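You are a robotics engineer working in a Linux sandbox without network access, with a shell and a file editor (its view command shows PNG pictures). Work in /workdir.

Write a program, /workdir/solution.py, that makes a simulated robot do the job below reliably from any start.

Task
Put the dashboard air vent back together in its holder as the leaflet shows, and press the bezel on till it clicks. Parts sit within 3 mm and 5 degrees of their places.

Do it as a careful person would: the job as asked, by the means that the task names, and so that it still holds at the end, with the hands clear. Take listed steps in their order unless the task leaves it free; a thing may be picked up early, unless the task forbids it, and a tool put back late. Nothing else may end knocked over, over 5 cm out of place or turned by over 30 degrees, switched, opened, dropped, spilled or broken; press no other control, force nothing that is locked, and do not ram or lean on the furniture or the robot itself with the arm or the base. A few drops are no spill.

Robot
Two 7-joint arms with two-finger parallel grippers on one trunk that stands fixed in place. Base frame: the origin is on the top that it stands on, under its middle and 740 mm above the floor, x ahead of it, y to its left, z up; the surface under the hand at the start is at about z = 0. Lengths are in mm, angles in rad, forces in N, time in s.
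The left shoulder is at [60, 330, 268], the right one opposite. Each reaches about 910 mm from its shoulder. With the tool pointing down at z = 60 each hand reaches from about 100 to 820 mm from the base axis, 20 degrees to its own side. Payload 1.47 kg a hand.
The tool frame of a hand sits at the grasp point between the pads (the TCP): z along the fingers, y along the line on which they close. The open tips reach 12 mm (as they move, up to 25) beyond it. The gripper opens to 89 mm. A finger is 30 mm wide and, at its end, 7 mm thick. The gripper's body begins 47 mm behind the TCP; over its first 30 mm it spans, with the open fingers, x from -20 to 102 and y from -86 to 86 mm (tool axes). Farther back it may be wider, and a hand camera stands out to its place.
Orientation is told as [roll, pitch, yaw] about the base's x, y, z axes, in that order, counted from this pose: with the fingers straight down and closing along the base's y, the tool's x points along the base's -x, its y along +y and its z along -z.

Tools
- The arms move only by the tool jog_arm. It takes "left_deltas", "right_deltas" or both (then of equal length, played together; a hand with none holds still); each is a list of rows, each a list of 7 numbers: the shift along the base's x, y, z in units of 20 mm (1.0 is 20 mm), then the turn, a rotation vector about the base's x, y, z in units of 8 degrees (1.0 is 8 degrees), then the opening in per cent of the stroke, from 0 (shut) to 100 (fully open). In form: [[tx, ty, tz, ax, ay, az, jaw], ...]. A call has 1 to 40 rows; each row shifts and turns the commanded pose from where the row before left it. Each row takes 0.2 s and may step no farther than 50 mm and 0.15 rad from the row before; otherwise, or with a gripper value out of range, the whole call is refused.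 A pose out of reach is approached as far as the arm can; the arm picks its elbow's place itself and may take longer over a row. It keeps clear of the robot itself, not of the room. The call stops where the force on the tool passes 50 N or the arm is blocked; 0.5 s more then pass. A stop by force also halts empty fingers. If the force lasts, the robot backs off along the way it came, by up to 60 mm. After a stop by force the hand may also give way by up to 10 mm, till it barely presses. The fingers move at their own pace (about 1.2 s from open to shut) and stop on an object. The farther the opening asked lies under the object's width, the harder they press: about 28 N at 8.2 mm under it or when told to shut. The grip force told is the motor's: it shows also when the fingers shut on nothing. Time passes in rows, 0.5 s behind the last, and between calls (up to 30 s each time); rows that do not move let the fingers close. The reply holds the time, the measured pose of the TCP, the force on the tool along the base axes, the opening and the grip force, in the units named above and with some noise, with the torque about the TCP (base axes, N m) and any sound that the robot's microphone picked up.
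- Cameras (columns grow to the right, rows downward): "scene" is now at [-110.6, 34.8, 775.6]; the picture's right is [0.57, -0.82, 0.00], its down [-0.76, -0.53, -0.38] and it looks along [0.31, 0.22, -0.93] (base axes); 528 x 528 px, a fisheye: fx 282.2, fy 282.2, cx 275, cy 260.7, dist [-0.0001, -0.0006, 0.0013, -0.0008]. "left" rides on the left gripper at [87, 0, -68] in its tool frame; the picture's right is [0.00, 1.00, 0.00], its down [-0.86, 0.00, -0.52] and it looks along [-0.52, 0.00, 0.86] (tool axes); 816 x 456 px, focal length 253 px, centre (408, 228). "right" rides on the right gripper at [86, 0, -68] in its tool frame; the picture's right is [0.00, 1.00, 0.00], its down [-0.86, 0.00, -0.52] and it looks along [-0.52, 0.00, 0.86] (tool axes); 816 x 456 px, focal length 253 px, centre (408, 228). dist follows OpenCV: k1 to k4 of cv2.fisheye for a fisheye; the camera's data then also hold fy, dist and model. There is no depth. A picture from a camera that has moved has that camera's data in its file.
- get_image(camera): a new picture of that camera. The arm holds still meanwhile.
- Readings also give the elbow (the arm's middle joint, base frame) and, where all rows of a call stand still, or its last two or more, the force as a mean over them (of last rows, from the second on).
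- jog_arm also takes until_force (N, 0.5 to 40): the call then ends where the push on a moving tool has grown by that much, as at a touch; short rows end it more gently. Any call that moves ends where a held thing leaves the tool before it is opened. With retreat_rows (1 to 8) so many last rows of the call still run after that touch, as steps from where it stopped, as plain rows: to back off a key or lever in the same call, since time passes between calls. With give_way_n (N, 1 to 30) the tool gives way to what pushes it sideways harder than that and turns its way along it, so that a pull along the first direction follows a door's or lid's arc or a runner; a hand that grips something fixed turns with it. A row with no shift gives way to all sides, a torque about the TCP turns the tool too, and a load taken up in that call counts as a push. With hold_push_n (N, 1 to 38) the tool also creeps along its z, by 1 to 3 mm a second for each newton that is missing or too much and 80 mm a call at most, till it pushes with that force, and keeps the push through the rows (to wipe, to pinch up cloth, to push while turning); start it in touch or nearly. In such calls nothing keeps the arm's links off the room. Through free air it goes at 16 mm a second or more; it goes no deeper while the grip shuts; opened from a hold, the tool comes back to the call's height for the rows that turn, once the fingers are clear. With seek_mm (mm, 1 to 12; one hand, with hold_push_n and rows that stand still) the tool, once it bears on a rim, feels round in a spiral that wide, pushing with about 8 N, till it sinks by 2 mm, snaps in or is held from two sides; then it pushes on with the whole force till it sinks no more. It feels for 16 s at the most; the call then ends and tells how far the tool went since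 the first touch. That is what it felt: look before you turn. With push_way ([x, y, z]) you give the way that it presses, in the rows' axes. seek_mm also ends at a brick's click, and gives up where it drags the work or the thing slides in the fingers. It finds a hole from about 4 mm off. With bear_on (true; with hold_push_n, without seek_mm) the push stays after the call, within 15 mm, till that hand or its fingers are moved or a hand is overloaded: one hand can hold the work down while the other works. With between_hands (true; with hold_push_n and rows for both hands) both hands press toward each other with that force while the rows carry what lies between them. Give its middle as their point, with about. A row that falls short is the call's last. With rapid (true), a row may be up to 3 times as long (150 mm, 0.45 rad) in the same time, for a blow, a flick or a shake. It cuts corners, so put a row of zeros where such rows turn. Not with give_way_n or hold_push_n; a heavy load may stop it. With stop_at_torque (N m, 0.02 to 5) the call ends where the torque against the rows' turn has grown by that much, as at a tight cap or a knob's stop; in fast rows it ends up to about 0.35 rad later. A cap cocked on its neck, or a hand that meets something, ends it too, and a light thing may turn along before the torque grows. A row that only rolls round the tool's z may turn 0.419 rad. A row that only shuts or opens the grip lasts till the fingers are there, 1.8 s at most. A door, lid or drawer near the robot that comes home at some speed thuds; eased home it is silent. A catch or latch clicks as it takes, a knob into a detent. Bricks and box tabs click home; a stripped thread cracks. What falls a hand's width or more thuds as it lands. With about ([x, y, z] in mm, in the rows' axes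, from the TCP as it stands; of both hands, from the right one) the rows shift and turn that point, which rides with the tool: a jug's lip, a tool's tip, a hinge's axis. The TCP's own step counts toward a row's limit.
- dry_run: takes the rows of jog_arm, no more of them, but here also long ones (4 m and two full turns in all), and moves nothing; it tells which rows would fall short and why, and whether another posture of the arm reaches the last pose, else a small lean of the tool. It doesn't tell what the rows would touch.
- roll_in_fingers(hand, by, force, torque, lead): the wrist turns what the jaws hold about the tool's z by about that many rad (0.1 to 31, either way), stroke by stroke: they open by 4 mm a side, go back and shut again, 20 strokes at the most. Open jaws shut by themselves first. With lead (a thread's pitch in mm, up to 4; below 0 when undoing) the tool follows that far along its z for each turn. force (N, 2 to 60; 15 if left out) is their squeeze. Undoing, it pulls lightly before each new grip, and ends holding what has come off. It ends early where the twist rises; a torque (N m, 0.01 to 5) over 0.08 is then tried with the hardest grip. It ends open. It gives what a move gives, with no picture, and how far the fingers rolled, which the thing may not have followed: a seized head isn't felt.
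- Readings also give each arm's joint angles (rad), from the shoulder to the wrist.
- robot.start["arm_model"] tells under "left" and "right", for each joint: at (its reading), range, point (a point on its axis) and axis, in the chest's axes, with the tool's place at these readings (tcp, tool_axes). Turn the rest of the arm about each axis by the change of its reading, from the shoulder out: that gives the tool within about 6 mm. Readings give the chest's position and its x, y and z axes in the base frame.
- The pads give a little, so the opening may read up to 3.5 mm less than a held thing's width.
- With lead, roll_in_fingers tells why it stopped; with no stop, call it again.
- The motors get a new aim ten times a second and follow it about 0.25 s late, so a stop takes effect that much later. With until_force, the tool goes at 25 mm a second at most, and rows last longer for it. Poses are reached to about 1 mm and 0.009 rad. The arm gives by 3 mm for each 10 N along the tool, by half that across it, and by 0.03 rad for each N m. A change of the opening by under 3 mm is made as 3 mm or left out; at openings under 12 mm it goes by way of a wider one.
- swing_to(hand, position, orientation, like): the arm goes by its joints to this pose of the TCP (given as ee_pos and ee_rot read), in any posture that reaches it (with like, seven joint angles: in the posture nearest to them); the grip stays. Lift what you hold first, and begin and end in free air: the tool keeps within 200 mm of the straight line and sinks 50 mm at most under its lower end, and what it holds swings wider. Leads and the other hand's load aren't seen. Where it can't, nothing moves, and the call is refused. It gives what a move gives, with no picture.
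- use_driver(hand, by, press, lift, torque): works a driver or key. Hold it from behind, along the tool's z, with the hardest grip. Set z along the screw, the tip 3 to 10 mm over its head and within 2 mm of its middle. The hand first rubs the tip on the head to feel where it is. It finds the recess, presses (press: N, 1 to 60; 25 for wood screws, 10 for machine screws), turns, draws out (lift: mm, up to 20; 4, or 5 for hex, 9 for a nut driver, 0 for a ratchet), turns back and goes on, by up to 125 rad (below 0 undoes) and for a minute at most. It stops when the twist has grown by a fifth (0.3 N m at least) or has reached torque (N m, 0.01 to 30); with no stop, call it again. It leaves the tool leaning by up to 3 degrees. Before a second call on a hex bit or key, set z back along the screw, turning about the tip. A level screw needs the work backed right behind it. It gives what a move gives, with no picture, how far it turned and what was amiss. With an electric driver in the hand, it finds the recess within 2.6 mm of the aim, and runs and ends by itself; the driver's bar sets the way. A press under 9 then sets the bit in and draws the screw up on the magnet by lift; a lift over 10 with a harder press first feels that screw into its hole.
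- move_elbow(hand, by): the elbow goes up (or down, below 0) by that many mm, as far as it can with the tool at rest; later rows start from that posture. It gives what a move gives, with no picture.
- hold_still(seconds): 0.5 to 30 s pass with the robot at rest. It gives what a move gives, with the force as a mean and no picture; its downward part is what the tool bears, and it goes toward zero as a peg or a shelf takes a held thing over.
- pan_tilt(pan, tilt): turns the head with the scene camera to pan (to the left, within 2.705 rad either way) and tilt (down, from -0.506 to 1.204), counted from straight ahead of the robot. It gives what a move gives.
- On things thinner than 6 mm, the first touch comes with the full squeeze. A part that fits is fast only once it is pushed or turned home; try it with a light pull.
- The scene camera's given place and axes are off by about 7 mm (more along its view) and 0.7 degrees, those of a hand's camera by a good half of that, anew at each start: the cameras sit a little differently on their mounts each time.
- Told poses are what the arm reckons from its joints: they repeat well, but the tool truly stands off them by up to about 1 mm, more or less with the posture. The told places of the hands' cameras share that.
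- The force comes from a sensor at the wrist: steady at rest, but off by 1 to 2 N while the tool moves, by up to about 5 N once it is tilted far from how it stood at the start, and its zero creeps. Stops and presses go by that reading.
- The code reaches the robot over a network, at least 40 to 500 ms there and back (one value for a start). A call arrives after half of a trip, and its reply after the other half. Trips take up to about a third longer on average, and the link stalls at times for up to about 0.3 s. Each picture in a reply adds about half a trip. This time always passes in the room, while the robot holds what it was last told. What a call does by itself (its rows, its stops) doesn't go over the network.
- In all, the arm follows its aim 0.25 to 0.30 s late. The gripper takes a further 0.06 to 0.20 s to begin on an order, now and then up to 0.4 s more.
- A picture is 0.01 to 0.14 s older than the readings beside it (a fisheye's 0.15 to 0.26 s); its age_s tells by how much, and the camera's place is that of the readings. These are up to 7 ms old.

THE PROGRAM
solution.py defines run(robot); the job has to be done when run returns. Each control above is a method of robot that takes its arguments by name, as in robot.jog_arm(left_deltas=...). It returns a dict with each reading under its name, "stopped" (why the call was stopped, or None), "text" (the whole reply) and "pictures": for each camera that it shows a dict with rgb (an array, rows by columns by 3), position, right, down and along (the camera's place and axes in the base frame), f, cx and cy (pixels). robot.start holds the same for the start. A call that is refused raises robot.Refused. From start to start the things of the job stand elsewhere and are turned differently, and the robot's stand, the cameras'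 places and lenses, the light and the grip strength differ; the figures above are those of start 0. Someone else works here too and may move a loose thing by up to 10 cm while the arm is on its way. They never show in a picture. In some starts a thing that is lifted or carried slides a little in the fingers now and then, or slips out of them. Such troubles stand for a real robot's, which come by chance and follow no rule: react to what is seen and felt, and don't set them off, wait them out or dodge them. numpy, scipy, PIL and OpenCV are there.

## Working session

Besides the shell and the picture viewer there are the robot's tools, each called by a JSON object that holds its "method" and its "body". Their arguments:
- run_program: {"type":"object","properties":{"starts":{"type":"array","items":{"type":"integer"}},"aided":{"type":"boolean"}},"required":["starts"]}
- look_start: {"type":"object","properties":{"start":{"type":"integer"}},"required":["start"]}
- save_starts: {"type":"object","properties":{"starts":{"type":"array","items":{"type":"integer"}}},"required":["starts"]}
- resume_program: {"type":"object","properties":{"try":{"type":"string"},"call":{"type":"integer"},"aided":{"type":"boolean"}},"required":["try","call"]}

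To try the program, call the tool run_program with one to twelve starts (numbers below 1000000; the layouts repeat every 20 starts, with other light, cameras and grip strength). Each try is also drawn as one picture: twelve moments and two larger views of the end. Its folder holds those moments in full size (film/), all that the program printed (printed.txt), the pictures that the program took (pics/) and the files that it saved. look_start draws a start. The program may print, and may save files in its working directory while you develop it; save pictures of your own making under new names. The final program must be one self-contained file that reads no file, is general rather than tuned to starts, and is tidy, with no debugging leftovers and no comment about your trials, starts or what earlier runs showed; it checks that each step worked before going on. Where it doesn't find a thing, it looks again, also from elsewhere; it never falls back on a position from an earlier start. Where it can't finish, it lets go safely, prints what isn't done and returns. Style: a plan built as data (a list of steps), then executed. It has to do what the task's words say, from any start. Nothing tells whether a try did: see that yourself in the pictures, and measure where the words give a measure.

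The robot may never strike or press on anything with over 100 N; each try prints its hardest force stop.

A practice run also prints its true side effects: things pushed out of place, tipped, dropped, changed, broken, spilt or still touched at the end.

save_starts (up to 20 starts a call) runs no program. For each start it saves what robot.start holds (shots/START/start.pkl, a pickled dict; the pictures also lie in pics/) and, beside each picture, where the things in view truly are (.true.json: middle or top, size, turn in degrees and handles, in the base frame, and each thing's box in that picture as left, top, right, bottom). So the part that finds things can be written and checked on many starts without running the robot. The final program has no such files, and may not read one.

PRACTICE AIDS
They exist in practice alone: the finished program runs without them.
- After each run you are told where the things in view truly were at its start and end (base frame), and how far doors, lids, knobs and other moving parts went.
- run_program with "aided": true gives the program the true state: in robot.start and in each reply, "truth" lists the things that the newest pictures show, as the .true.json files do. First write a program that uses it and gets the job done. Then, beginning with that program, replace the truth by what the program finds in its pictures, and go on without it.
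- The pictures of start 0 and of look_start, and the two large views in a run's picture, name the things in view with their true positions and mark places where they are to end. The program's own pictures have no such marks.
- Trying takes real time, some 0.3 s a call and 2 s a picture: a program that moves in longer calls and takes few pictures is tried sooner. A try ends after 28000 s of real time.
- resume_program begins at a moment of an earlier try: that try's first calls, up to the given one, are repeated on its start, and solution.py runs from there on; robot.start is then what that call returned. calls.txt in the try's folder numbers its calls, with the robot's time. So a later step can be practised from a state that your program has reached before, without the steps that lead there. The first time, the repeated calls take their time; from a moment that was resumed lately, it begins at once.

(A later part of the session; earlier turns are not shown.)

View /workdir/runs/045_start308/film.png

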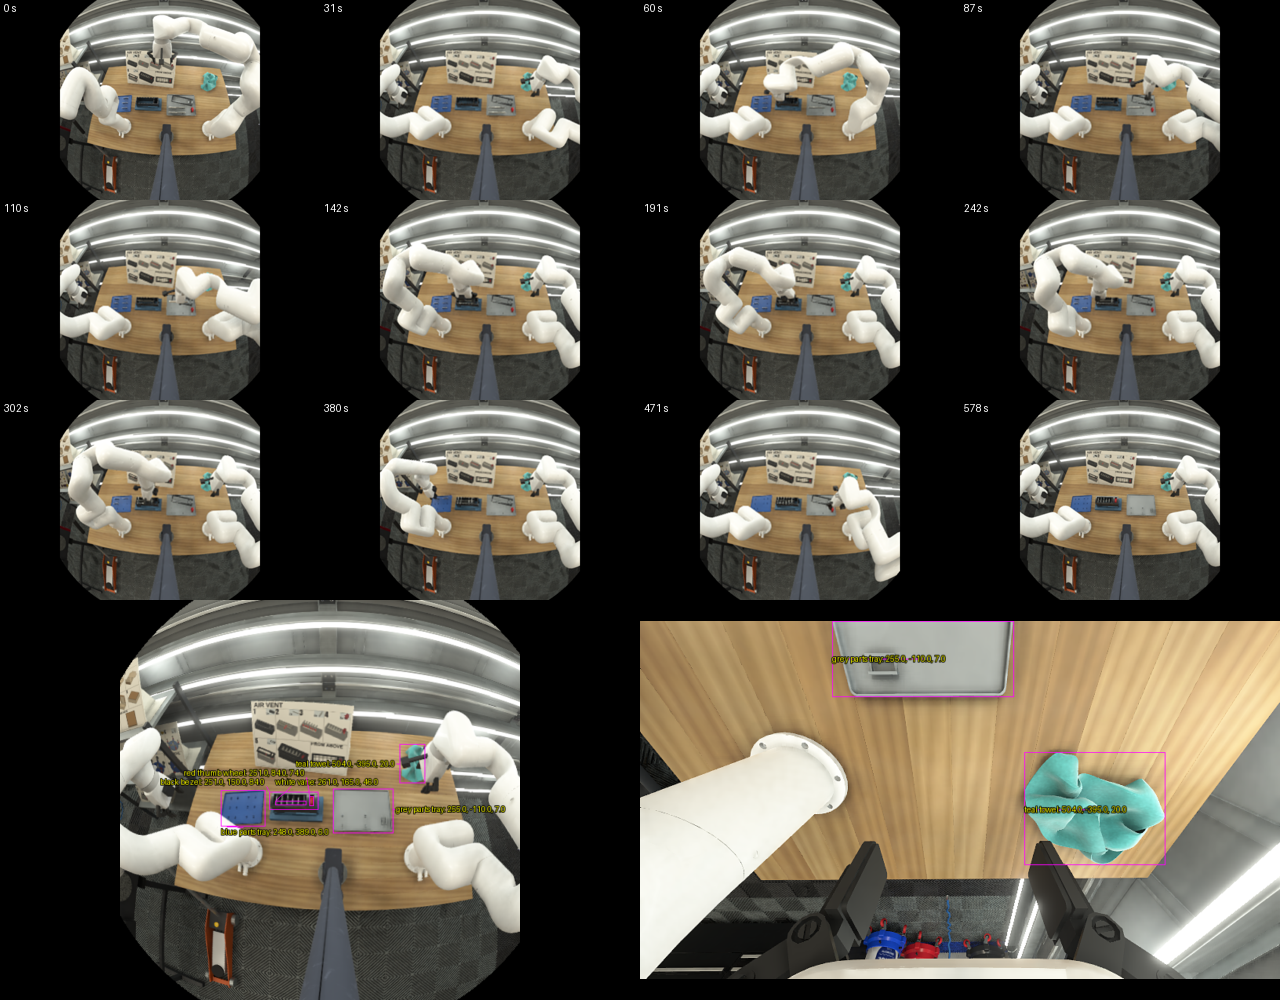

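```bash
cd /workdir; ls runs/045_start308 runs/045_start308/film; for d in runs/045_*; do echo $d $(grep -c "Trying again" $d/printed.txt) $(grep -c "snap" $d/calls.txt); done; tail -15 runs/045_start308/calls.txt | cut -c1-220; ls start0 start0/pics
```

```text
runs/045_start308:
calls.txt
film
film.png
pics
printed.txt
solution.py

runs/045_start308/film:
00_0s.png
01_31s.png
02_60s.png
03_87s.png
04_110s.png
05_142s.png
06_191s.png
07_242s.png
08_302s.png
09_380s.png
10_471s.png
11_578s.png
runs/045_start300 0 0
runs/045_start302 0 0
runs/045_start303 0 0
runs/045_start306 0 0
runs/045_start308 0 0
runs/045_start309 0 0
runs/045_start313 0 0
runs/045_start314 0 0
runs/045_start316 0 0
runs/045_start317 0 0
runs/045_start318 0 0
runs/045_start319 0 0
338 550.5 s jog_arm
339 551.4 s jog_arm
340 554.0 s jog_arm
341 554.1 s get_image
342 556.8 s jog_arm
343 556.9 s get_image
344 560.6 s jog_arm
345 562.2 s jog_arm
346 564.2 s jog_arm
347 566.2 s jog_arm
348 568.3 s jog_arm
349 570.3 s jog_arm
350 571.8 s jog_arm
351 573.8 s jog_arm
352 578.0 s jog_arm
start0:
pics

start0/pics:
000_left.json
000_left.png
000_right.json
000_right.png
000_scene.json
000_scene.png
```

{"method": "run_program", "body": {"starts": [401,404,405,407,410,411,412,415,426,437,448,459], "aided": false}}

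```text
start 401: the program ran to its end; ended at 607 s after 364 calls; force stops 0; side effects: none; picture: runs/046_start401/film.png
truly, at the start (base frame, mm): silver slat middle [205.0, 432.0, 15.0], turned -90.0 degrees; silver slat middle [250.0, 432.0, 15.0], turned -90.0 degrees; silver slat middle [295.0, 432.0, 15.0], turned -90.0 degrees; silver slat middle [205.0, 348.0, 15.0], turned -90.0 degrees; silver slat middle [250.0, 348.0, 15.0], turned -90.0 degrees; silver slat middle [295.0, 348.0, 15.0], turned -90.0 degrees; white vane middle [186.0, -81.0, 15.0], turned -87.0 degrees; white vane middle [226.0, -78.0, 15.0], turned -87.0 degrees; red thumb wheel middle [214.0, -197.0, 22.0], turned -87.0 degrees; black bezel middle [301.0, -108.0, 11.0], turned -87.0 degrees; air vent leaflet middle [537.0, 152.0, 133.0], turned -97.0 degrees; garage door section middle [826.0, 39.0, 427.0], turned to -0.0 degrees (shut 0.0, open 95.0); vent housing middle [250.0, 150.0, 51.0], turned -90.0 degrees; grey parts tray middle [255.0, -111.0, 7.0], turned -87.0 degrees; vent holder middle [250.0, 150.0, 19.0], turned -90.0 degrees
truly, at the end (base frame, mm): silver slat middle [251.0, 196.0, 70.0], turned -180.0 degrees; silver slat middle [251.0, 112.0, 70.0], turned -180.0 degrees; silver slat middle [250.0, 217.0, 70.0], turned -180.0 degrees; silver slat middle [250.0, 175.0, 70.0], turned -180.0 degrees; silver slat middle [250.0, 133.0, 70.0], turned -180.0 degrees; silver slat middle [250.0, 154.0, 70.0], turned -180.0 degrees; white vane middle [261.0, 165.0, 46.0], turned -90.0 degrees; white vane middle [239.0, 165.0, 46.0], turned -90.0 degrees; red thumb wheel middle [250.0, 84.0, 74.0], turned -90.0 degrees; black bezel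 middle [250.0, 150.0, 84.0], turned -90.0 degrees; grey parts tray middle [255.0, -111.0, 7.0], turned -87.0 degrees; blue parts tray middle [247.0, 390.0, 6.0], turned -90.0 degrees; teal towel middle [504.0, -395.0, 20.0], its own corners [[523.0, -391.0, 1.0], [574.0, -454.0, 1.0], [517.0, -434.0, 51.0], [437.0, -300.0, 1.0]], 29% lying open
truly, parts that move: garage door section turns from 0 (shut) to 95 (open) degrees: -0 at the start, -0 to -0 on the way, -0 at the end
Done: unfold the left arm
Done: find the housing in its holder
Done: lay in vane 1
Trying again, as the part slipped out of the fingers
Done: lay in vane 2
Done: lay in slat 1
Done: lay in slat 2
Done: lay in slat 3
Done: lay in slat 4
Done: lay in slat 5
Done: lay in slat 6
Done: lay in the thumb wheel
Done: lay the bezel on, its small window over the wheel
Done: press the bezel on till it clicks
Done: take the hands clear

start 404: the program ran to its end; ended at 646 s after 350 calls; force stops 0; side effects: none; picture: runs/046_start404/film.png
truly, at the start (base frame, mm): silver slat middle [207.0, 435.0, 15.0], turned -94.0 degrees; silver slat middle [252.0, 432.0, 15.0], turned -94.0 degrees; silver slat middle [297.0, 428.0, 15.0], turned -94.0 degrees; silver slat middle [200.0, 351.0, 15.0], turned -94.0 degrees; silver slat middle [245.0, 348.0, 15.0], turned -94.0 degrees; silver slat middle [290.0, 344.0, 15.0], turned -94.0 degrees; white vane middle [187.0, -76.0, 15.0], turned -90.0 degrees; white vane middle [227.0, -76.0, 15.0], turned -90.0 degrees; red thumb wheel middle [209.0, -194.0, 22.0], turned -90.0 degrees; black bezel middle [301.0, -110.0, 11.0], turned -90.0 degrees; air vent leaflet middle [546.0, 122.0, 133.0], turned -86.0 degrees; vent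 housing middle [250.0, 150.0, 51.0], turned -90.0 degrees; vent holder middle [250.0, 150.0, 19.0], turned -90.0 degrees; grey parts tray middle [255.0, -110.0, 7.0], turned -90.0 degrees; garage door section middle [826.0, 39.0, 427.0], turned to -0.0 degrees (shut 0.0, open 95.0)
truly, at the end (base frame, mm): silver slat middle [250.0, 154.0, 70.0], turned 180.0 degrees; silver slat middle [250.0, 112.0, 70.0], turned 180.0 degrees; silver slat middle [249.0, 133.0, 70.0], turned 180.0 degrees; silver slat middle [250.0, 175.0, 70.0], turned 180.0 degrees; silver slat middle [250.0, 217.0, 70.0], turned 180.0 degrees; silver slat middle [250.0, 196.0, 70.0], turned 180.0 degrees; white vane middle [261.0, 163.0, 46.0], turned -90.0 degrees; white vane middle [239.0, 163.0, 46.0], turned -90.0 degrees; red thumb wheel middle [249.0, 83.0, 74.0], turned -90.0 degrees; black bezel middle [249.0, 149.0, 84.0], turned -90.0 degrees; grey parts tray middle [255.0, -110.0, 7.0], turned -90.0 degrees; blue parts tray middle [245.0, 390.0, 6.0], turned -94.0 degrees; teal towel middle [503.0, -395.0, 20.0], its own corners [[523.0, -391.0, 1.0], [573.0, -454.0, 1.0], [517.0, -434.0, 51.0], [436.0, -300.0, 1.0]], 29% lying open
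truly, parts that move: garage door section turns from 0 (shut) to 95 (open) degrees: -0 at the start, -0 to -0 on the way, -0 at the end
Done: unfold the left arm
Done: find the housing in its holder
Done: lay in vane 1
Done: lay in vane 2
Done: lay in slat 1
Done: lay in slat 2
Done: lay in slat 3
Done: lay in slat 4
Done: lay in slat 5
Done: lay in slat 6
Done: lay in the thumb wheel
Done: lay the bezel on, its small window over the wheel
Done: press the bezel on till it clicks
Done: take the hands clear

start 405: the program ran to its end; ended at 581 s after 351 calls; force stops 0; side effects: none; picture: runs/046_start405/film.png
truly, at the start (base frame, mm): silver slat middle [205.0, 432.0, 15.0], turned -90.0 degrees; silver slat middle [250.0, 432.0, 15.0], turned -90.0 degrees; silver slat middle [295.0, 432.0, 15.0], turned -90.0 degrees; silver slat middle [205.0, 348.0, 15.0], turned -90.0 degrees; silver slat middle [250.0, 348.0, 15.0], turned -90.0 degrees; silver slat middle [295.0, 348.0, 15.0], turned -90.0 degrees; white vane middle [187.0, -78.0, 15.0], turned -89.0 degrees; white vane middle [227.0, -78.0, 15.0], turned -89.0 degrees; red thumb wheel middle [210.0, -196.0, 22.0], turned -89.0 degrees; black bezel middle [302.0, -111.0, 11.0], turned -89.0 degrees; vent housing middle [250.0, 150.0, 51.0], turned -90.0 degrees; air vent leaflet middle [544.0, 240.0, 133.0], turned -88.0 degrees; vent holder middle [250.0, 150.0, 19.0], turned -90.0 degrees; grey parts tray middle [256.0, -111.0, 7.0], turned -89.0 degrees; garage door section middle [826.0, 39.0, 427.0], turned to -0.0 degrees (shut 0.0, open 95.0)
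truly, at the end (base frame, mm): silver slat middle [250.0, 133.0, 70.0], turned -180.0 degrees; silver slat middle [250.0, 112.0, 70.0], turned -180.0 degrees; silver slat middle [250.0, 195.0, 70.0], turned -180.0 degrees; silver slat middle [250.0, 175.0, 70.0], turned -180.0 degrees; silver slat middle [249.0, 216.0, 70.0], turned 180.0 degrees; silver slat middle [250.0, 154.0, 70.0], turned 180.0 degrees; white vane middle [261.0, 164.0, 46.0], turned -90.0 degrees; white vane middle [238.0, 164.0, 46.0], turned -90.0 degrees; red thumb wheel middle [249.0, 83.0, 74.0], turned -90.0 degrees; black bezel middle [250.0, 149.0, 84.0], turned -90.0 degrees; grey parts tray middle [256.0, -111.0, 7.0], turned -89.0 degrees; blue parts tray middle [241.0, 391.0, 6.0], turned -90.0 degrees; teal towel middle [504.0, -395.0, 20.0], its own corners [[523.0, -391.0, 1.0], [574.0, -454.0, 1.0], [517.0, -434.0, 51.0], [437.0, -300.0, 1.0]], 29% lying open
truly, parts that move: garage door section turns from 0 (shut) to 95 (open) degrees: -0 at the start, -0 to -0 on the way, -0 at the end
Done: unfold the left arm
Done: find the housing in its holder
Done: lay in vane 1
Done: lay in vane 2
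Done: lay in slat 1
Done: lay in slat 2
Done: lay in slat 3
Done: lay in slat 4
Done: lay in slat 5
Done: lay in slat 6
Done: lay in the thumb wheel
Done: lay the bezel on, its small window over the wheel
Done: press the bezel on till it clicks
Done: take the hands clear

start 407: the program ran to its end; ended at 596 s after 375 calls; force stops 0; side effects: none; picture: runs/046_start407/film.png
truly, at the start (base frame, mm): silver slat middle [204.0, 435.0, 15.0], turned -89.0 degrees; silver slat middle [249.0, 436.0, 15.0], turned -89.0 degrees; silver slat middle [294.0, 437.0, 15.0], turned -89.0 degrees; silver slat middle [206.0, 351.0, 15.0], turned -89.0 degrees; silver slat middle [251.0, 352.0, 15.0], turned -89.0 degrees; silver slat middle [296.0, 353.0, 15.0], turned -89.0 degrees; white vane middle [187.0, -76.0, 15.0], turned -90.0 degrees; white vane middle [227.0, -76.0, 15.0], turned -90.0 degrees; red thumb wheel middle [209.0, -194.0, 22.0], turned -90.0 degrees; black bezel middle [301.0, -110.0, 11.0], turned -90.0 degrees; air vent leaflet middle [543.0, 185.0, 133.0], turned -93.0 degrees; vent housing middle [250.0, 150.0, 51.0], turned -90.0 degrees; vent holder middle [250.0, 150.0, 19.0], turned -90.0 degrees; grey parts tray middle [255.0, -110.0, 7.0], turned -90.0 degrees; garage door section middle [826.0, 39.0, 427.0], turned to -0.0 degrees (shut 0.0, open 95.0)
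truly, at the end (base frame, mm): silver slat middle [249.0, 132.0, 70.0], turned 180.0 degrees; silver slat middle [249.0, 112.0, 70.0], turned 180.0 degrees; silver slat middle [250.0, 216.0, 70.0], turned 180.0 degrees; silver slat middle [249.0, 175.0, 70.0], turned -180.0 degrees; silver slat middle [249.0, 195.0, 70.0], turned -180.0 degrees; silver slat middle [249.0, 153.0, 70.0], turned -180.0 degrees; white vane middle [260.0, 164.0, 46.0], turned -90.0 degrees; white vane middle [238.0, 164.0, 46.0], turned -90.0 degrees; red thumb wheel middle [249.0, 83.0, 74.0], turned -90.0 degrees; black bezel middle [249.0, 149.0, 84.0], turned -90.0 degrees; grey parts tray middle [255.0, -110.0, 7.0], turned -90.0 degrees; blue parts tray middle [248.0, 394.0, 6.0], turned -89.0 degrees; teal towel middle [503.0, -395.0, 20.0], its own corners [[523.0, -391.0, 1.0], [573.0, -454.0, 1.0], [517.0, -434.0, 51.0], [436.0, -300.0, 1.0]], 29% lying open
truly, parts that move: garage door section turns from 0 (shut) to 95 (open) degrees: -0 at the start, -0 to -0 on the way, -0 at the end
Done: unfold the left arm
Done: find the housing in its holder
Done: lay in vane 1
Done: lay in vane 2
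Done: lay in slat 1
Done: lay in slat 2
Done: lay in slat 3
Done: lay in slat 4
Done: lay in slat 5
Done: lay in slat 6
Done: lay in the thumb wheel
Done: lay the bezel on, its small window over the wheel
Done: press the bezel on till it clicks
Done: take the hands clear

start 410: the program ran to its end; ended at 640 s after 372 calls; force stops 0; side effects: none; picture: runs/046_start410/film.png
truly, at the start (base frame, mm): silver slat middle [198.0, 432.0, 15.0], turned -89.0 degrees; silver slat middle [243.0, 433.0, 15.0], turned -89.0 degrees; silver slat middle [288.0, 434.0, 15.0], turned -89.0 degrees; silver slat middle [200.0, 348.0, 15.0], turned -89.0 degrees; silver slat middle [245.0, 349.0, 15.0], turned -89.0 degrees; silver slat middle [290.0, 350.0, 15.0], turned -89.0 degrees; white vane middle [182.0, -105.0, 15.0], turned -77.0 degrees; white vane middle [221.0, -96.0, 15.0], turned -77.0 degrees; red thumb wheel middle [229.0, -215.0, 22.0], turned -77.0 degrees; black bezel middle [300.0, -113.0, 11.0], turned -77.0 degrees; air vent leaflet middle [539.0, 74.0, 133.0], turned -92.0 degrees; vent housing middle [250.0, 150.0, 51.0], turned -90.0 degrees; vent holder middle [250.0, 150.0, 19.0], turned -90.0 degrees; garage door section middle [826.0, 39.0, 427.0], turned to -0.0 degrees (shut 0.0, open 95.0); grey parts tray middle [255.0, -123.0, 7.0], turned -77.0 degrees
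truly, at the end (base frame, mm): silver slat middle [250.0, 133.0, 70.0], turned 180.0 degrees; silver slat middle [249.0, 112.0, 70.0], turned 179.0 degrees; silver slat middle [249.0, 196.0, 70.0], turned 180.0 degrees; silver slat middle [250.0, 175.0, 70.0], turned 180.0 degrees; silver slat middle [250.0, 217.0, 70.0], turned 180.0 degrees; silver slat middle [250.0, 154.0, 70.0], turned 180.0 degrees; white vane middle [261.0, 164.0, 46.0], turned -90.0 degrees; white vane middle [239.0, 165.0, 46.0], turned -90.0 degrees; red thumb wheel middle [249.0, 83.0, 74.0], turned -90.0 degrees; black bezel middle [250.0, 149.0, 84.0], turned -90.0 degrees; grey parts tray middle [255.0, -123.0, 7.0], turned -77.0 degrees; blue parts tray middle [242.0, 391.0, 6.0], turned -89.0 degrees; teal towel middle [503.0, -395.0, 20.0], its own corners [[523.0, -391.0, 1.0], [573.0, -454.0, 1.0], [517.0, -434.0, 51.0], [436.0, -300.0, 1.0]], 29% lying open
truly, parts that move: garage door section turns from 0 (shut) to 95 (open) degrees: -0 at the start, -0 to -0 on the way, -0 at the end
Done: unfold the left arm
Done: find the housing in its holder
Done: lay in vane 1
Done: lay in vane 2
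Done: lay in slat 1
Done: lay in slat 2
Done: lay in slat 3
Done: lay in slat 4
Trying again, as the part slipped out of the fingers
Done: lay in slat 5
Done: lay in slat 6
Done: lay in the thumb wheel
Done: lay the bezel on, its small window over the wheel
Done: press the bezel on till it clicks
Done: take the hands clear

start 411: the program ran to its end; ended at 607 s after 344 calls; force stops 0; side effects: none; picture: runs/046_start411/film.png
truly, at the start (base frame, mm): silver slat middle [202.0, 435.0, 15.0], turned -91.0 degrees; silver slat middle [247.0, 434.0, 15.0], turned -91.0 degrees; silver slat middle [292.0, 433.0, 15.0], turned -91.0 degrees; silver slat middle [200.0, 351.0, 15.0], turned -91.0 degrees; silver slat middle [245.0, 350.0, 15.0], turned -91.0 degrees; silver slat middle [290.0, 349.0, 15.0], turned -91.0 degrees; white vane middle [187.0, -74.0, 15.0], turned -90.0 degrees; white vane middle [227.0, -74.0, 15.0], turned -90.0 degrees; red thumb wheel middle [210.0, -192.0, 22.0], turned -90.0 degrees; black bezel middle [302.0, -107.0, 11.0], turned -90.0 degrees; air vent leaflet middle [548.0, 187.0, 133.0], turned -90.0 degrees; vent housing middle [250.0, 150.0, 51.0], turned -90.0 degrees; grey parts tray middle [256.0, -108.0, 7.0], turned -90.0 degrees; garage door section middle [826.0, 39.0, 427.0], turned to -0.0 degrees (shut 0.0, open 95.0); vent holder middle [250.0, 150.0, 19.0], turned -90.0 degrees
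truly, at the end (base frame, mm): silver slat middle [249.0, 134.0, 70.0], turned 180.0 degrees; silver slat middle [250.0, 113.0, 70.0], turned -180.0 degrees; silver slat middle [250.0, 197.0, 70.0], turned -180.0 degrees; silver slat middle [249.0, 155.0, 70.0], turned 180.0 degrees; silver slat middle [250.0, 218.0, 70.0], turned 180.0 degrees; silver slat middle [250.0, 176.0, 70.0], turned 180.0 degrees; white vane middle [261.0, 165.0, 46.0], turned -90.0 degrees; white vane middle [238.0, 165.0, 46.0], turned -90.0 degrees; red thumb wheel middle [249.0, 84.0, 74.0], turned -90.0 degrees; black bezel middle [250.0, 150.0, 84.0], turned -90.0 degrees; grey parts tray middle [256.0, -108.0, 7.0], turned -90.0 degrees; blue parts tray middle [242.0, 392.0, 6.0], turned -90.0 degrees; teal towel middle [503.0, -395.0, 20.0], its own corners [[523.0, -391.0, 1.0], [573.0, -454.0, 1.0], [517.0, -434.0, 51.0], [436.0, -300.0, 1.0]], 29% lying open
truly, parts that move: garage door section turns from 0 (shut) to 95 (open) degrees: -0 at the start, -0 to -0 on the way, -0 at the end
Done: unfold the left arm
Done: find the housing in its holder
Done: lay in vane 1
Done: lay in vane 2
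Done: lay in slat 1
Done: lay in slat 2
Done: lay in slat 3
Done: lay in slat 4
Done: lay in slat 5
Done: lay in slat 6
Done: lay in the thumb wheel
Done: lay the bezel on, its small window over the wheel
Done: press the bezel on till it clicks
Done: take the hands clear

start 412: the program ran to its end; ended at 604 s after 346 calls; force stops 0; side effects: none; picture: runs/046_start412/film.png
truly, at the start (base frame, mm): silver slat middle [205.0, 432.0, 15.0], turned -90.0 degrees; silver slat middle [250.0, 432.0, 15.0], turned -90.0 degrees; silver slat middle [295.0, 432.0, 15.0], turned -90.0 degrees; silver slat middle [205.0, 348.0, 15.0], turned -90.0 degrees; silver slat middle [250.0, 348.0, 15.0], turned -90.0 degrees; silver slat middle [295.0, 348.0, 15.0], turned -90.0 degrees; white vane middle [187.0, -76.0, 15.0], turned -90.0 degrees; white vane middle [227.0, -76.0, 15.0], turned -90.0 degrees; red thumb wheel middle [209.0, -194.0, 22.0], turned -90.0 degrees; black bezel middle [301.0, -110.0, 11.0], turned -90.0 degrees; vent housing middle [250.0, 150.0, 51.0], turned -90.0 degrees; air vent leaflet middle [535.0, 250.0, 133.0], turned -89.0 degrees; vent holder middle [250.0, 150.0, 19.0], turned -90.0 degrees; grey parts tray middle [255.0, -110.0, 7.0], turned -90.0 degrees
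truly, at the end (base frame, mm): silver slat middle [250.0, 217.0, 70.0], turned 180.0 degrees; silver slat middle [249.0, 113.0, 70.0], turned 180.0 degrees; silver slat middle [249.0, 154.0, 70.0], turned 180.0 degrees; silver slat middle [250.0, 175.0, 70.0], turned 180.0 degrees; silver slat middle [249.0, 134.0, 70.0], turned -180.0 degrees; silver slat middle [250.0, 197.0, 70.0], turned 180.0 degrees; white vane middle [260.0, 164.0, 46.0], turned -90.0 degrees; white vane middle [238.0, 165.0, 46.0], turned -90.0 degrees; red thumb wheel middle [250.0, 84.0, 74.0], turned -90.0 degrees; black bezel middle [250.0, 150.0, 84.0], turned -90.0 degrees; grey parts tray middle [255.0, -111.0, 7.0], turned -90.0 degrees; blue parts tray middle [250.0, 390.0, 6.0], turned -90.0 degrees; teal towel middle [504.0, -395.0, 20.0], its own corners [[523.0, -391.0, 1.0], [574.0, -454.0, 1.0], [517.0, -434.0, 51.0], [437.0, -300.0, 1.0]], 29% lying open
Done: unfold the left arm
Done: find the housing in its holder
Done: lay in vane 1
Done: lay in vane 2
Done: lay in slat 1
Done: lay in slat 2
Done: lay in slat 3
Done: lay in slat 4
Done: lay in slat 5
Done: lay in slat 6
Done: lay in the thumb wheel
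Done: lay the bezel on, its small window over the wheel
Done: press the bezel on till it clicks
Done: take the hands clear

start 415: the program ran to its end; ended at 636 s after 347 calls; force stops 0; side effects: none; picture: runs/046_start415/film.png
truly, at the start (base frame, mm): silver slat middle [202.0, 538.0, 15.0], turned -94.0 degrees; silver slat middle [247.0, 535.0, 15.0], turned -94.0 degrees; silver slat middle [291.0, 531.0, 15.0], turned -94.0 degrees; silver slat middle [195.0, 454.0, 15.0], turned -94.0 degrees; silver slat middle [240.0, 451.0, 15.0], turned -94.0 degrees; silver slat middle [285.0, 448.0, 15.0], turned -94.0 degrees; white vane middle [187.0, 24.0, 15.0], turned -90.0 degrees; white vane middle [227.0, 24.0, 15.0], turned -90.0 degrees; red thumb wheel middle [209.0, -94.0, 22.0], turned -90.0 degrees; black bezel middle [301.0, -10.0, 11.0], turned -90.0 degrees; grey parts tray middle [255.0, -10.0, 7.0], turned -90.0 degrees; vent housing middle [250.0, 250.0, 51.0], turned -90.0 degrees; air vent leaflet middle [561.0, 270.0, 133.0], turned -92.0 degrees; vent holder middle [250.0, 250.0, 19.0], turned -90.0 degrees; blue parts tray middle [243.0, 493.0, 6.0], turned -94.0 degrees
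truly, at the end (base frame, mm): silver slat middle [250.0, 233.0, 70.0], turned -180.0 degrees; silver slat middle [250.0, 212.0, 70.0], turned -180.0 degrees; silver slat middle [249.0, 296.0, 70.0], turned -180.0 degrees; silver slat middle [250.0, 275.0, 70.0], turned -180.0 degrees; silver slat middle [249.0, 316.0, 70.0], turned -180.0 degrees; silver slat middle [250.0, 254.0, 70.0], turned -180.0 degrees; white vane middle [239.0, 264.0, 46.0], turned -90.0 degrees; white vane middle [261.0, 265.0, 46.0], turned -90.0 degrees; red thumb wheel middle [251.0, 183.0, 74.0], turned -90.0 degrees; black bezel middle [250.0, 249.0, 84.0], turned -89.0 degrees; blue parts tray middle [245.0, 493.0, 6.0], turned -94.0 degrees; teal towel middle [503.0, -295.0, 20.0], its own corners [[523.0, -291.0, 1.0], [573.0, -354.0, 1.0], [517.0, -334.0, 51.0], [436.0, -200.0, 1.0]], 29% lying open; grey parts tray middle [255.0, -10.0, 7.0], turned -90.0 degrees; vent housing middle [250.0, 249.0, 51.0], turned -90.0 degrees; vent holder middle [250.0, 250.0, 19.0], turned -90.0 degrees
Done: unfold the left arm
Done: find the housing in its holder
Done: lay in vane 1
Done: lay in vane 2
Done: lay in slat 1
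Done: lay in slat 2
Done: lay in slat 3
Done: lay in slat 4
Done: lay in slat 5
Done: lay in slat 6
Done: lay in the thumb wheel
Done: lay the bezel on, its small window over the wheel
Done: press the bezel on till it clicks
Done: take the hands clear

start 426: the program ran to its end; ended at 563 s after 349 calls; force stops 0; side effects: none; picture: runs/046_start426/film.png
truly, at the start (base frame, mm): silver slat middle [190.0, 422.0, 15.0], turned -78.0 degrees; silver slat middle [234.0, 431.0, 15.0], turned -78.0 degrees; silver slat middle [278.0, 441.0, 15.0], turned -78.0 degrees; silver slat middle [208.0, 340.0, 15.0], turned -78.0 degrees; silver slat middle [252.0, 349.0, 15.0], turned -78.0 degrees; silver slat middle [296.0, 358.0, 15.0], turned -78.0 degrees; white vane middle [187.0, -76.0, 15.0], turned -90.0 degrees; white vane middle [227.0, -76.0, 15.0], turned -90.0 degrees; red thumb wheel middle [209.0, -194.0, 22.0], turned -90.0 degrees; black bezel middle [301.0, -110.0, 11.0], turned -90.0 degrees; air vent leaflet middle [544.0, 159.0, 133.0], turned -98.0 degrees; vent housing middle [250.0, 150.0, 51.0], turned -90.0 degrees; vent holder middle [250.0, 150.0, 19.0], turned -90.0 degrees; grey parts tray middle [255.0, -110.0, 7.0], turned -90.0 degrees
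truly, at the end (base frame, mm): silver slat middle [248.0, 216.0, 70.0], turned 180.0 degrees; silver slat middle [249.0, 154.0, 70.0], turned 180.0 degrees; silver slat middle [249.0, 196.0, 70.0], turned 180.0 degrees; silver slat middle [249.0, 133.0, 70.0], turned 180.0 degrees; silver slat middle [249.0, 175.0, 70.0], turned -180.0 degrees; silver slat middle [249.0, 112.0, 70.0], turned 180.0 degrees; white vane middle [261.0, 164.0, 46.0], turned -90.0 degrees; white vane middle [238.0, 165.0, 46.0], turned -90.0 degrees; red thumb wheel middle [249.0, 84.0, 74.0], turned -90.0 degrees; black bezel middle [249.0, 149.0, 84.0], turned -90.0 degrees; grey parts tray middle [255.0, -110.0, 7.0], turned -90.0 degrees; blue parts tray middle [240.0, 390.0, 6.0], turned -78.0 degrees; teal towel middle [504.0, -395.0, 20.0], its own corners [[523.0, -391.0, 1.0], [574.0, -454.0, 1.0], [517.0, -434.0, 51.0], [437.0, -300.0, 1.0]], 29% lying open
Done: unfold the left arm
Done: find the housing in its holder
Done: lay in vane 1
Done: lay in vane 2
Done: lay in slat 1
Done: lay in slat 2
Done: lay in slat 3
Done: lay in slat 4
Done: lay in slat 5
Done: lay in slat 6
Done: lay in the thumb wheel
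Done: lay the bezel on, its small window over the wheel
Done: press the bezel on till it clicks
Done: take the hands clear

start 437: the program ran to its end; ended at 667 s after 348 calls; force stops 0; side effects: none; picture: runs/046_start437/film.png
truly, at the start (base frame, mm): silver slat middle [208.0, 439.0, 15.0], turned -101.0 degrees; silver slat middle [252.0, 430.0, 15.0], turned -101.0 degrees; silver slat middle [296.0, 422.0, 15.0], turned -101.0 degrees; silver slat middle [192.0, 357.0, 15.0], turned -101.0 degrees; silver slat middle [236.0, 348.0, 15.0], turned -101.0 degrees; silver slat middle [280.0, 339.0, 15.0], turned -101.0 degrees; white vane middle [187.0, -76.0, 15.0], turned -90.0 degrees; white vane middle [227.0, -76.0, 15.0], turned -90.0 degrees; red thumb wheel middle [209.0, -194.0, 22.0], turned -90.0 degrees; black bezel middle [301.0, -110.0, 11.0], turned -90.0 degrees; air vent leaflet middle [550.0, 95.0, 133.0], turned -86.0 degrees; vent housing middle [250.0, 150.0, 51.0], turned -90.0 degrees; vent holder middle [250.0, 150.0, 19.0], turned -90.0 degrees; grey parts tray middle [255.0, -110.0, 7.0], turned -90.0 degrees
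truly, at the end (base frame, mm): silver slat middle [249.0, 134.0, 70.0], turned 180.0 degrees; silver slat middle [250.0, 113.0, 70.0], turned 180.0 degrees; silver slat middle [249.0, 197.0, 70.0], turned 180.0 degrees; silver slat middle [249.0, 176.0, 70.0], turned 180.0 degrees; silver slat middle [250.0, 218.0, 70.0], turned 180.0 degrees; silver slat middle [249.0, 155.0, 70.0], turned 180.0 degrees; white vane middle [260.0, 165.0, 46.0], turned -90.0 degrees; white vane middle [239.0, 165.0, 46.0], turned -90.0 degrees; red thumb wheel middle [249.0, 85.0, 74.0], turned -90.0 degrees; black bezel middle [249.0, 150.0, 84.0], turned -90.0 degrees; grey parts tray middle [255.0, -110.0, 7.0], turned -90.0 degrees; blue parts tray middle [242.0, 390.0, 6.0], turned -101.0 degrees; teal towel middle [504.0, -395.0, 20.0], its own corners [[523.0, -391.0, 1.0], [574.0, -454.0, 1.0], [517.0, -434.0, 51.0], [437.0, -300.0, 1.0]], 29% lying open
Done: unfold the left arm
Done: find the housing in its holder
Done: lay in vane 1
Done: lay in vane 2
Done: lay in slat 1
Done: lay in slat 2
Done: lay in slat 3
Done: lay in slat 4
Done: lay in slat 5
Done: lay in slat 6
Done: lay in the thumb wheel
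Done: lay the bezel on, its small window over the wheel
Done: press the bezel on till it clicks
Done: take the hands clear

start 448: the program ran to its end; ended at 884 s after 497 calls; force stops 0; side effects: none; picture: runs/046_start448/film.png
truly, at the start (base frame, mm): silver slat middle [198.0, 426.0, 15.0], turned -84.0 degrees; silver slat middle [243.0, 430.0, 15.0], turned -84.0 degrees; silver slat middle [288.0, 435.0, 15.0], turned -84.0 degrees; silver slat middle [206.0, 342.0, 15.0], turned -84.0 degrees; silver slat middle [251.0, 347.0, 15.0], turned -84.0 degrees; silver slat middle [296.0, 351.0, 15.0], turned -84.0 degrees; white vane middle [187.0, -76.0, 15.0], turned -90.0 degrees; white vane middle [227.0, -76.0, 15.0], turned -90.0 degrees; red thumb wheel middle [209.0, -194.0, 22.0], turned -90.0 degrees; black bezel middle [293.0, -120.0, 11.0], turned -103.0 degrees; air vent leaflet middle [531.0, 150.0, 133.0], turned -97.0 degrees; vent housing middle [250.0, 150.0, 51.0], turned -90.0 degrees; vent holder middle [250.0, 150.0, 19.0], turned -90.0 degrees; grey parts tray middle [255.0, -110.0, 7.0], turned -90.0 degrees; garage door section middle [826.0, 39.0, 427.0], turned to -0.0 degrees (shut 0.0, open 95.0)
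truly, at the end (base frame, mm): silver slat middle [250.0, 134.0, 70.0], turned 180.0 degrees; silver slat middle [250.0, 113.0, 70.0], turned 179.0 degrees; silver slat middle [251.0, 176.0, 70.0], turned 179.0 degrees; silver slat middle [250.0, 155.0, 70.0], turned 179.0 degrees; silver slat middle [251.0, 218.0, 70.0], turned 179.0 degrees; silver slat middle [251.0, 197.0, 70.0], turned 179.0 degrees; white vane middle [239.0, 165.0, 46.0], turned -90.0 degrees; white vane middle [261.0, 164.0, 46.0], turned -90.0 degrees; red thumb wheel middle [250.0, 84.0, 74.0], turned -90.0 degrees; black bezel middle [250.0, 150.0, 84.0], turned -90.0 degrees; grey parts tray middle [260.0, -111.0, 7.0], turned -90.0 degrees; blue parts tray middle [249.0, 389.0, 6.0], turned -85.0 degrees; teal towel middle [503.0, -395.0, 20.0], its own corners [[523.0, -391.0, 1.0], [573.0, -454.0, 1.0], [517.0, -434.0, 51.0], [436.0, -300.0, 1.0]], 29% lying open
truly, parts that move: garage door section turns from 0 (shut) to 95 (open) degrees: -0 at the start, -0 to -0 on the way, -0 at the end
Done: unfold the left arm
Done: find the housing in its holder
Trying again, as the part slipped out of the fingers
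Trying again, as the part slipped out of the fingers
Done: lay in vane 1
Trying again, as the part slipped out of the fingers
Done: lay in vane 2
Trying again, as the part slipped out of the fingers
Trying again, as the part slipped out of the fingers
Done: lay in slat 1
Done: lay in slat 2
Done: lay in slat 3
Done: lay in slat 4
Done: lay in slat 5
Done: lay in slat 6
Done: lay in the thumb wheel
Trying again, as the part slipped out of the fingers
Done: lay the bezel on, its small window over the wheel
Done: press the bezel on till it clicks
Done: take the hands clear

start 459: the program ran to its end; ended at 589 s after 334 calls; force stops 0; side effects: none; picture: runs/046_start459/film.png
truly, at the start (base frame, mm): silver slat middle [150.0, 542.0, 15.0], turned -95.0 degrees; silver slat middle [195.0, 539.0, 15.0], turned -95.0 degrees; silver slat middle [239.0, 535.0, 15.0], turned -95.0 degrees; silver slat middle [143.0, 459.0, 15.0], turned -95.0 degrees; silver slat middle [188.0, 455.0, 15.0], turned -95.0 degrees; silver slat middle [233.0, 452.0, 15.0], turned -95.0 degrees; white vane middle [137.0, 24.0, 15.0], turned -90.0 degrees; white vane middle [177.0, 24.0, 15.0], turned -90.0 degrees; red thumb wheel middle [159.0, -94.0, 22.0], turned -90.0 degrees; black bezel middle [251.0, -10.0, 11.0], turned -90.0 degrees; garage door section middle [777.0, 139.0, 427.0], turned to -0.0 degrees (shut 0.0, open 95.0); grey parts tray middle [205.0, -10.0, 7.0], turned -90.0 degrees; air vent leaflet middle [486.0, 320.0, 133.0], turned -81.0 degrees; vent housing middle [200.0, 250.0, 51.0], turned -90.0 degrees
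truly, at the end (base frame, mm): silver slat middle [199.0, 296.0, 70.0], turned 180.0 degrees; silver slat middle [199.0, 212.0, 70.0], turned -180.0 degrees; silver slat middle [200.0, 316.0, 70.0], turned -180.0 degrees; silver slat middle [199.0, 254.0, 70.0], turned -180.0 degrees; silver slat middle [199.0, 233.0, 70.0], turned 180.0 degrees; silver slat middle [199.0, 275.0, 70.0], turned 180.0 degrees; white vane middle [210.0, 264.0, 46.0], turned -90.0 degrees; white vane middle [188.0, 264.0, 46.0], turned -90.0 degrees; red thumb wheel middle [199.0, 183.0, 74.0], turned -90.0 degrees; black bezel middle [199.0, 249.0, 84.0], turned -90.0 degrees; blue parts tray middle [190.0, 497.0, 6.0], turned -94.0 degrees; teal towel middle [453.0, -295.0, 20.0], its own corners [[473.0, -291.0, 1.0], [523.0, -354.0, 1.0], [467.0, -334.0, 51.0], [386.0, -200.0, 1.0]], 29% lying open; grey parts tray middle [202.0, -9.0, 7.0], turned -90.0 degrees; vent housing middle [199.0, 249.0, 51.0], turned -90.0 degrees; vent holder middle [200.0, 250.0, 19.0], turned -90.0 degrees; air vent leaflet middle [486.0, 320.0, 133.0], turned -81.0 degrees
truly, parts that move: garage door section turns from 0 (shut) to 95 (open) degrees: -0 at the start, -0 to -0 on the way, -0 at the end
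Done: unfold the left arm
Done: find the housing in its holder
Done: lay in vane 1
Done: lay in vane 2
Done: lay in slat 1
Done: lay in slat 2
Done: lay in slat 3
Done: lay in slat 4
Done: lay in slat 5
Done: lay in slat 6
Done: lay in the thumb wheel
Done: lay the bezel on, its small window over the wheel
Done: press the bezel on till it clicks
Done: take the hands clear
```

View /workdir/runs/046_start448/film.png

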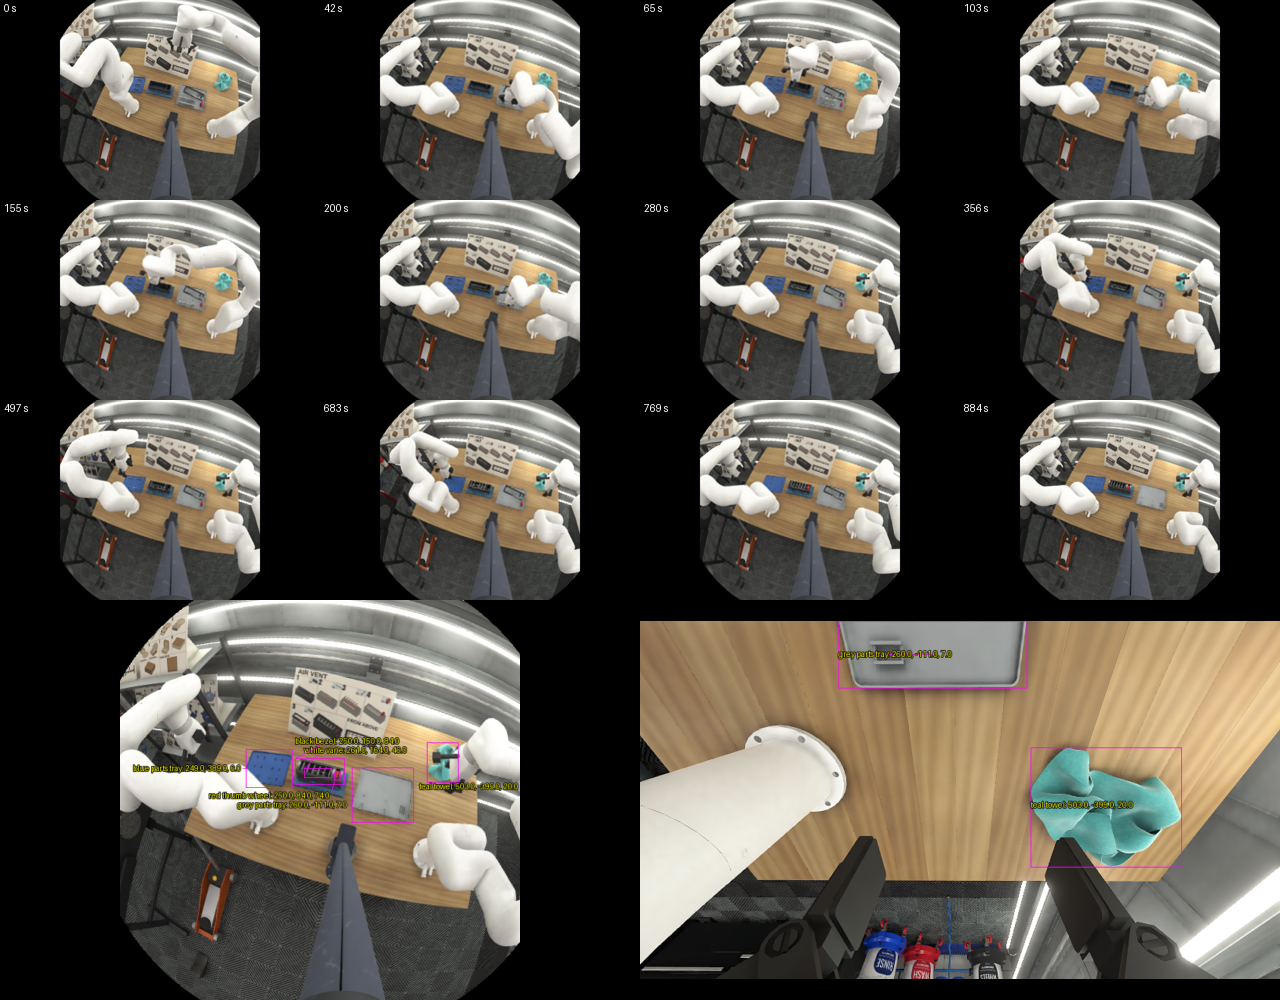

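```bash
cd /workdir; md5sum solution.py runs/045_start317/solution.py runs/046_start448/solution.py; grep -cE "open\(|pickle|truth|imwrite|\.save\(" solution.py; awk 'length>120' solution.py | wc -l; python3 -m pyflakes solution.py 2>&1 | head; grep -h "Trying again" runs/04[56]_*/printed.txt | sort | uniq -c; grep -l "Done: press the bezel" runs/04[56]_*/printed.txt | wc -l
```

```text
993277992f694d7ed2724a182de425af  solution.py
993277992f694d7ed2724a182de425af  runs/045_start317/solution.py
993277992f694d7ed2724a182de425af  runs/046_start448/solution.py
0
0
python3.13: No module named pyflakes
      8 Trying again, as the part slipped out of the fingers
24
```

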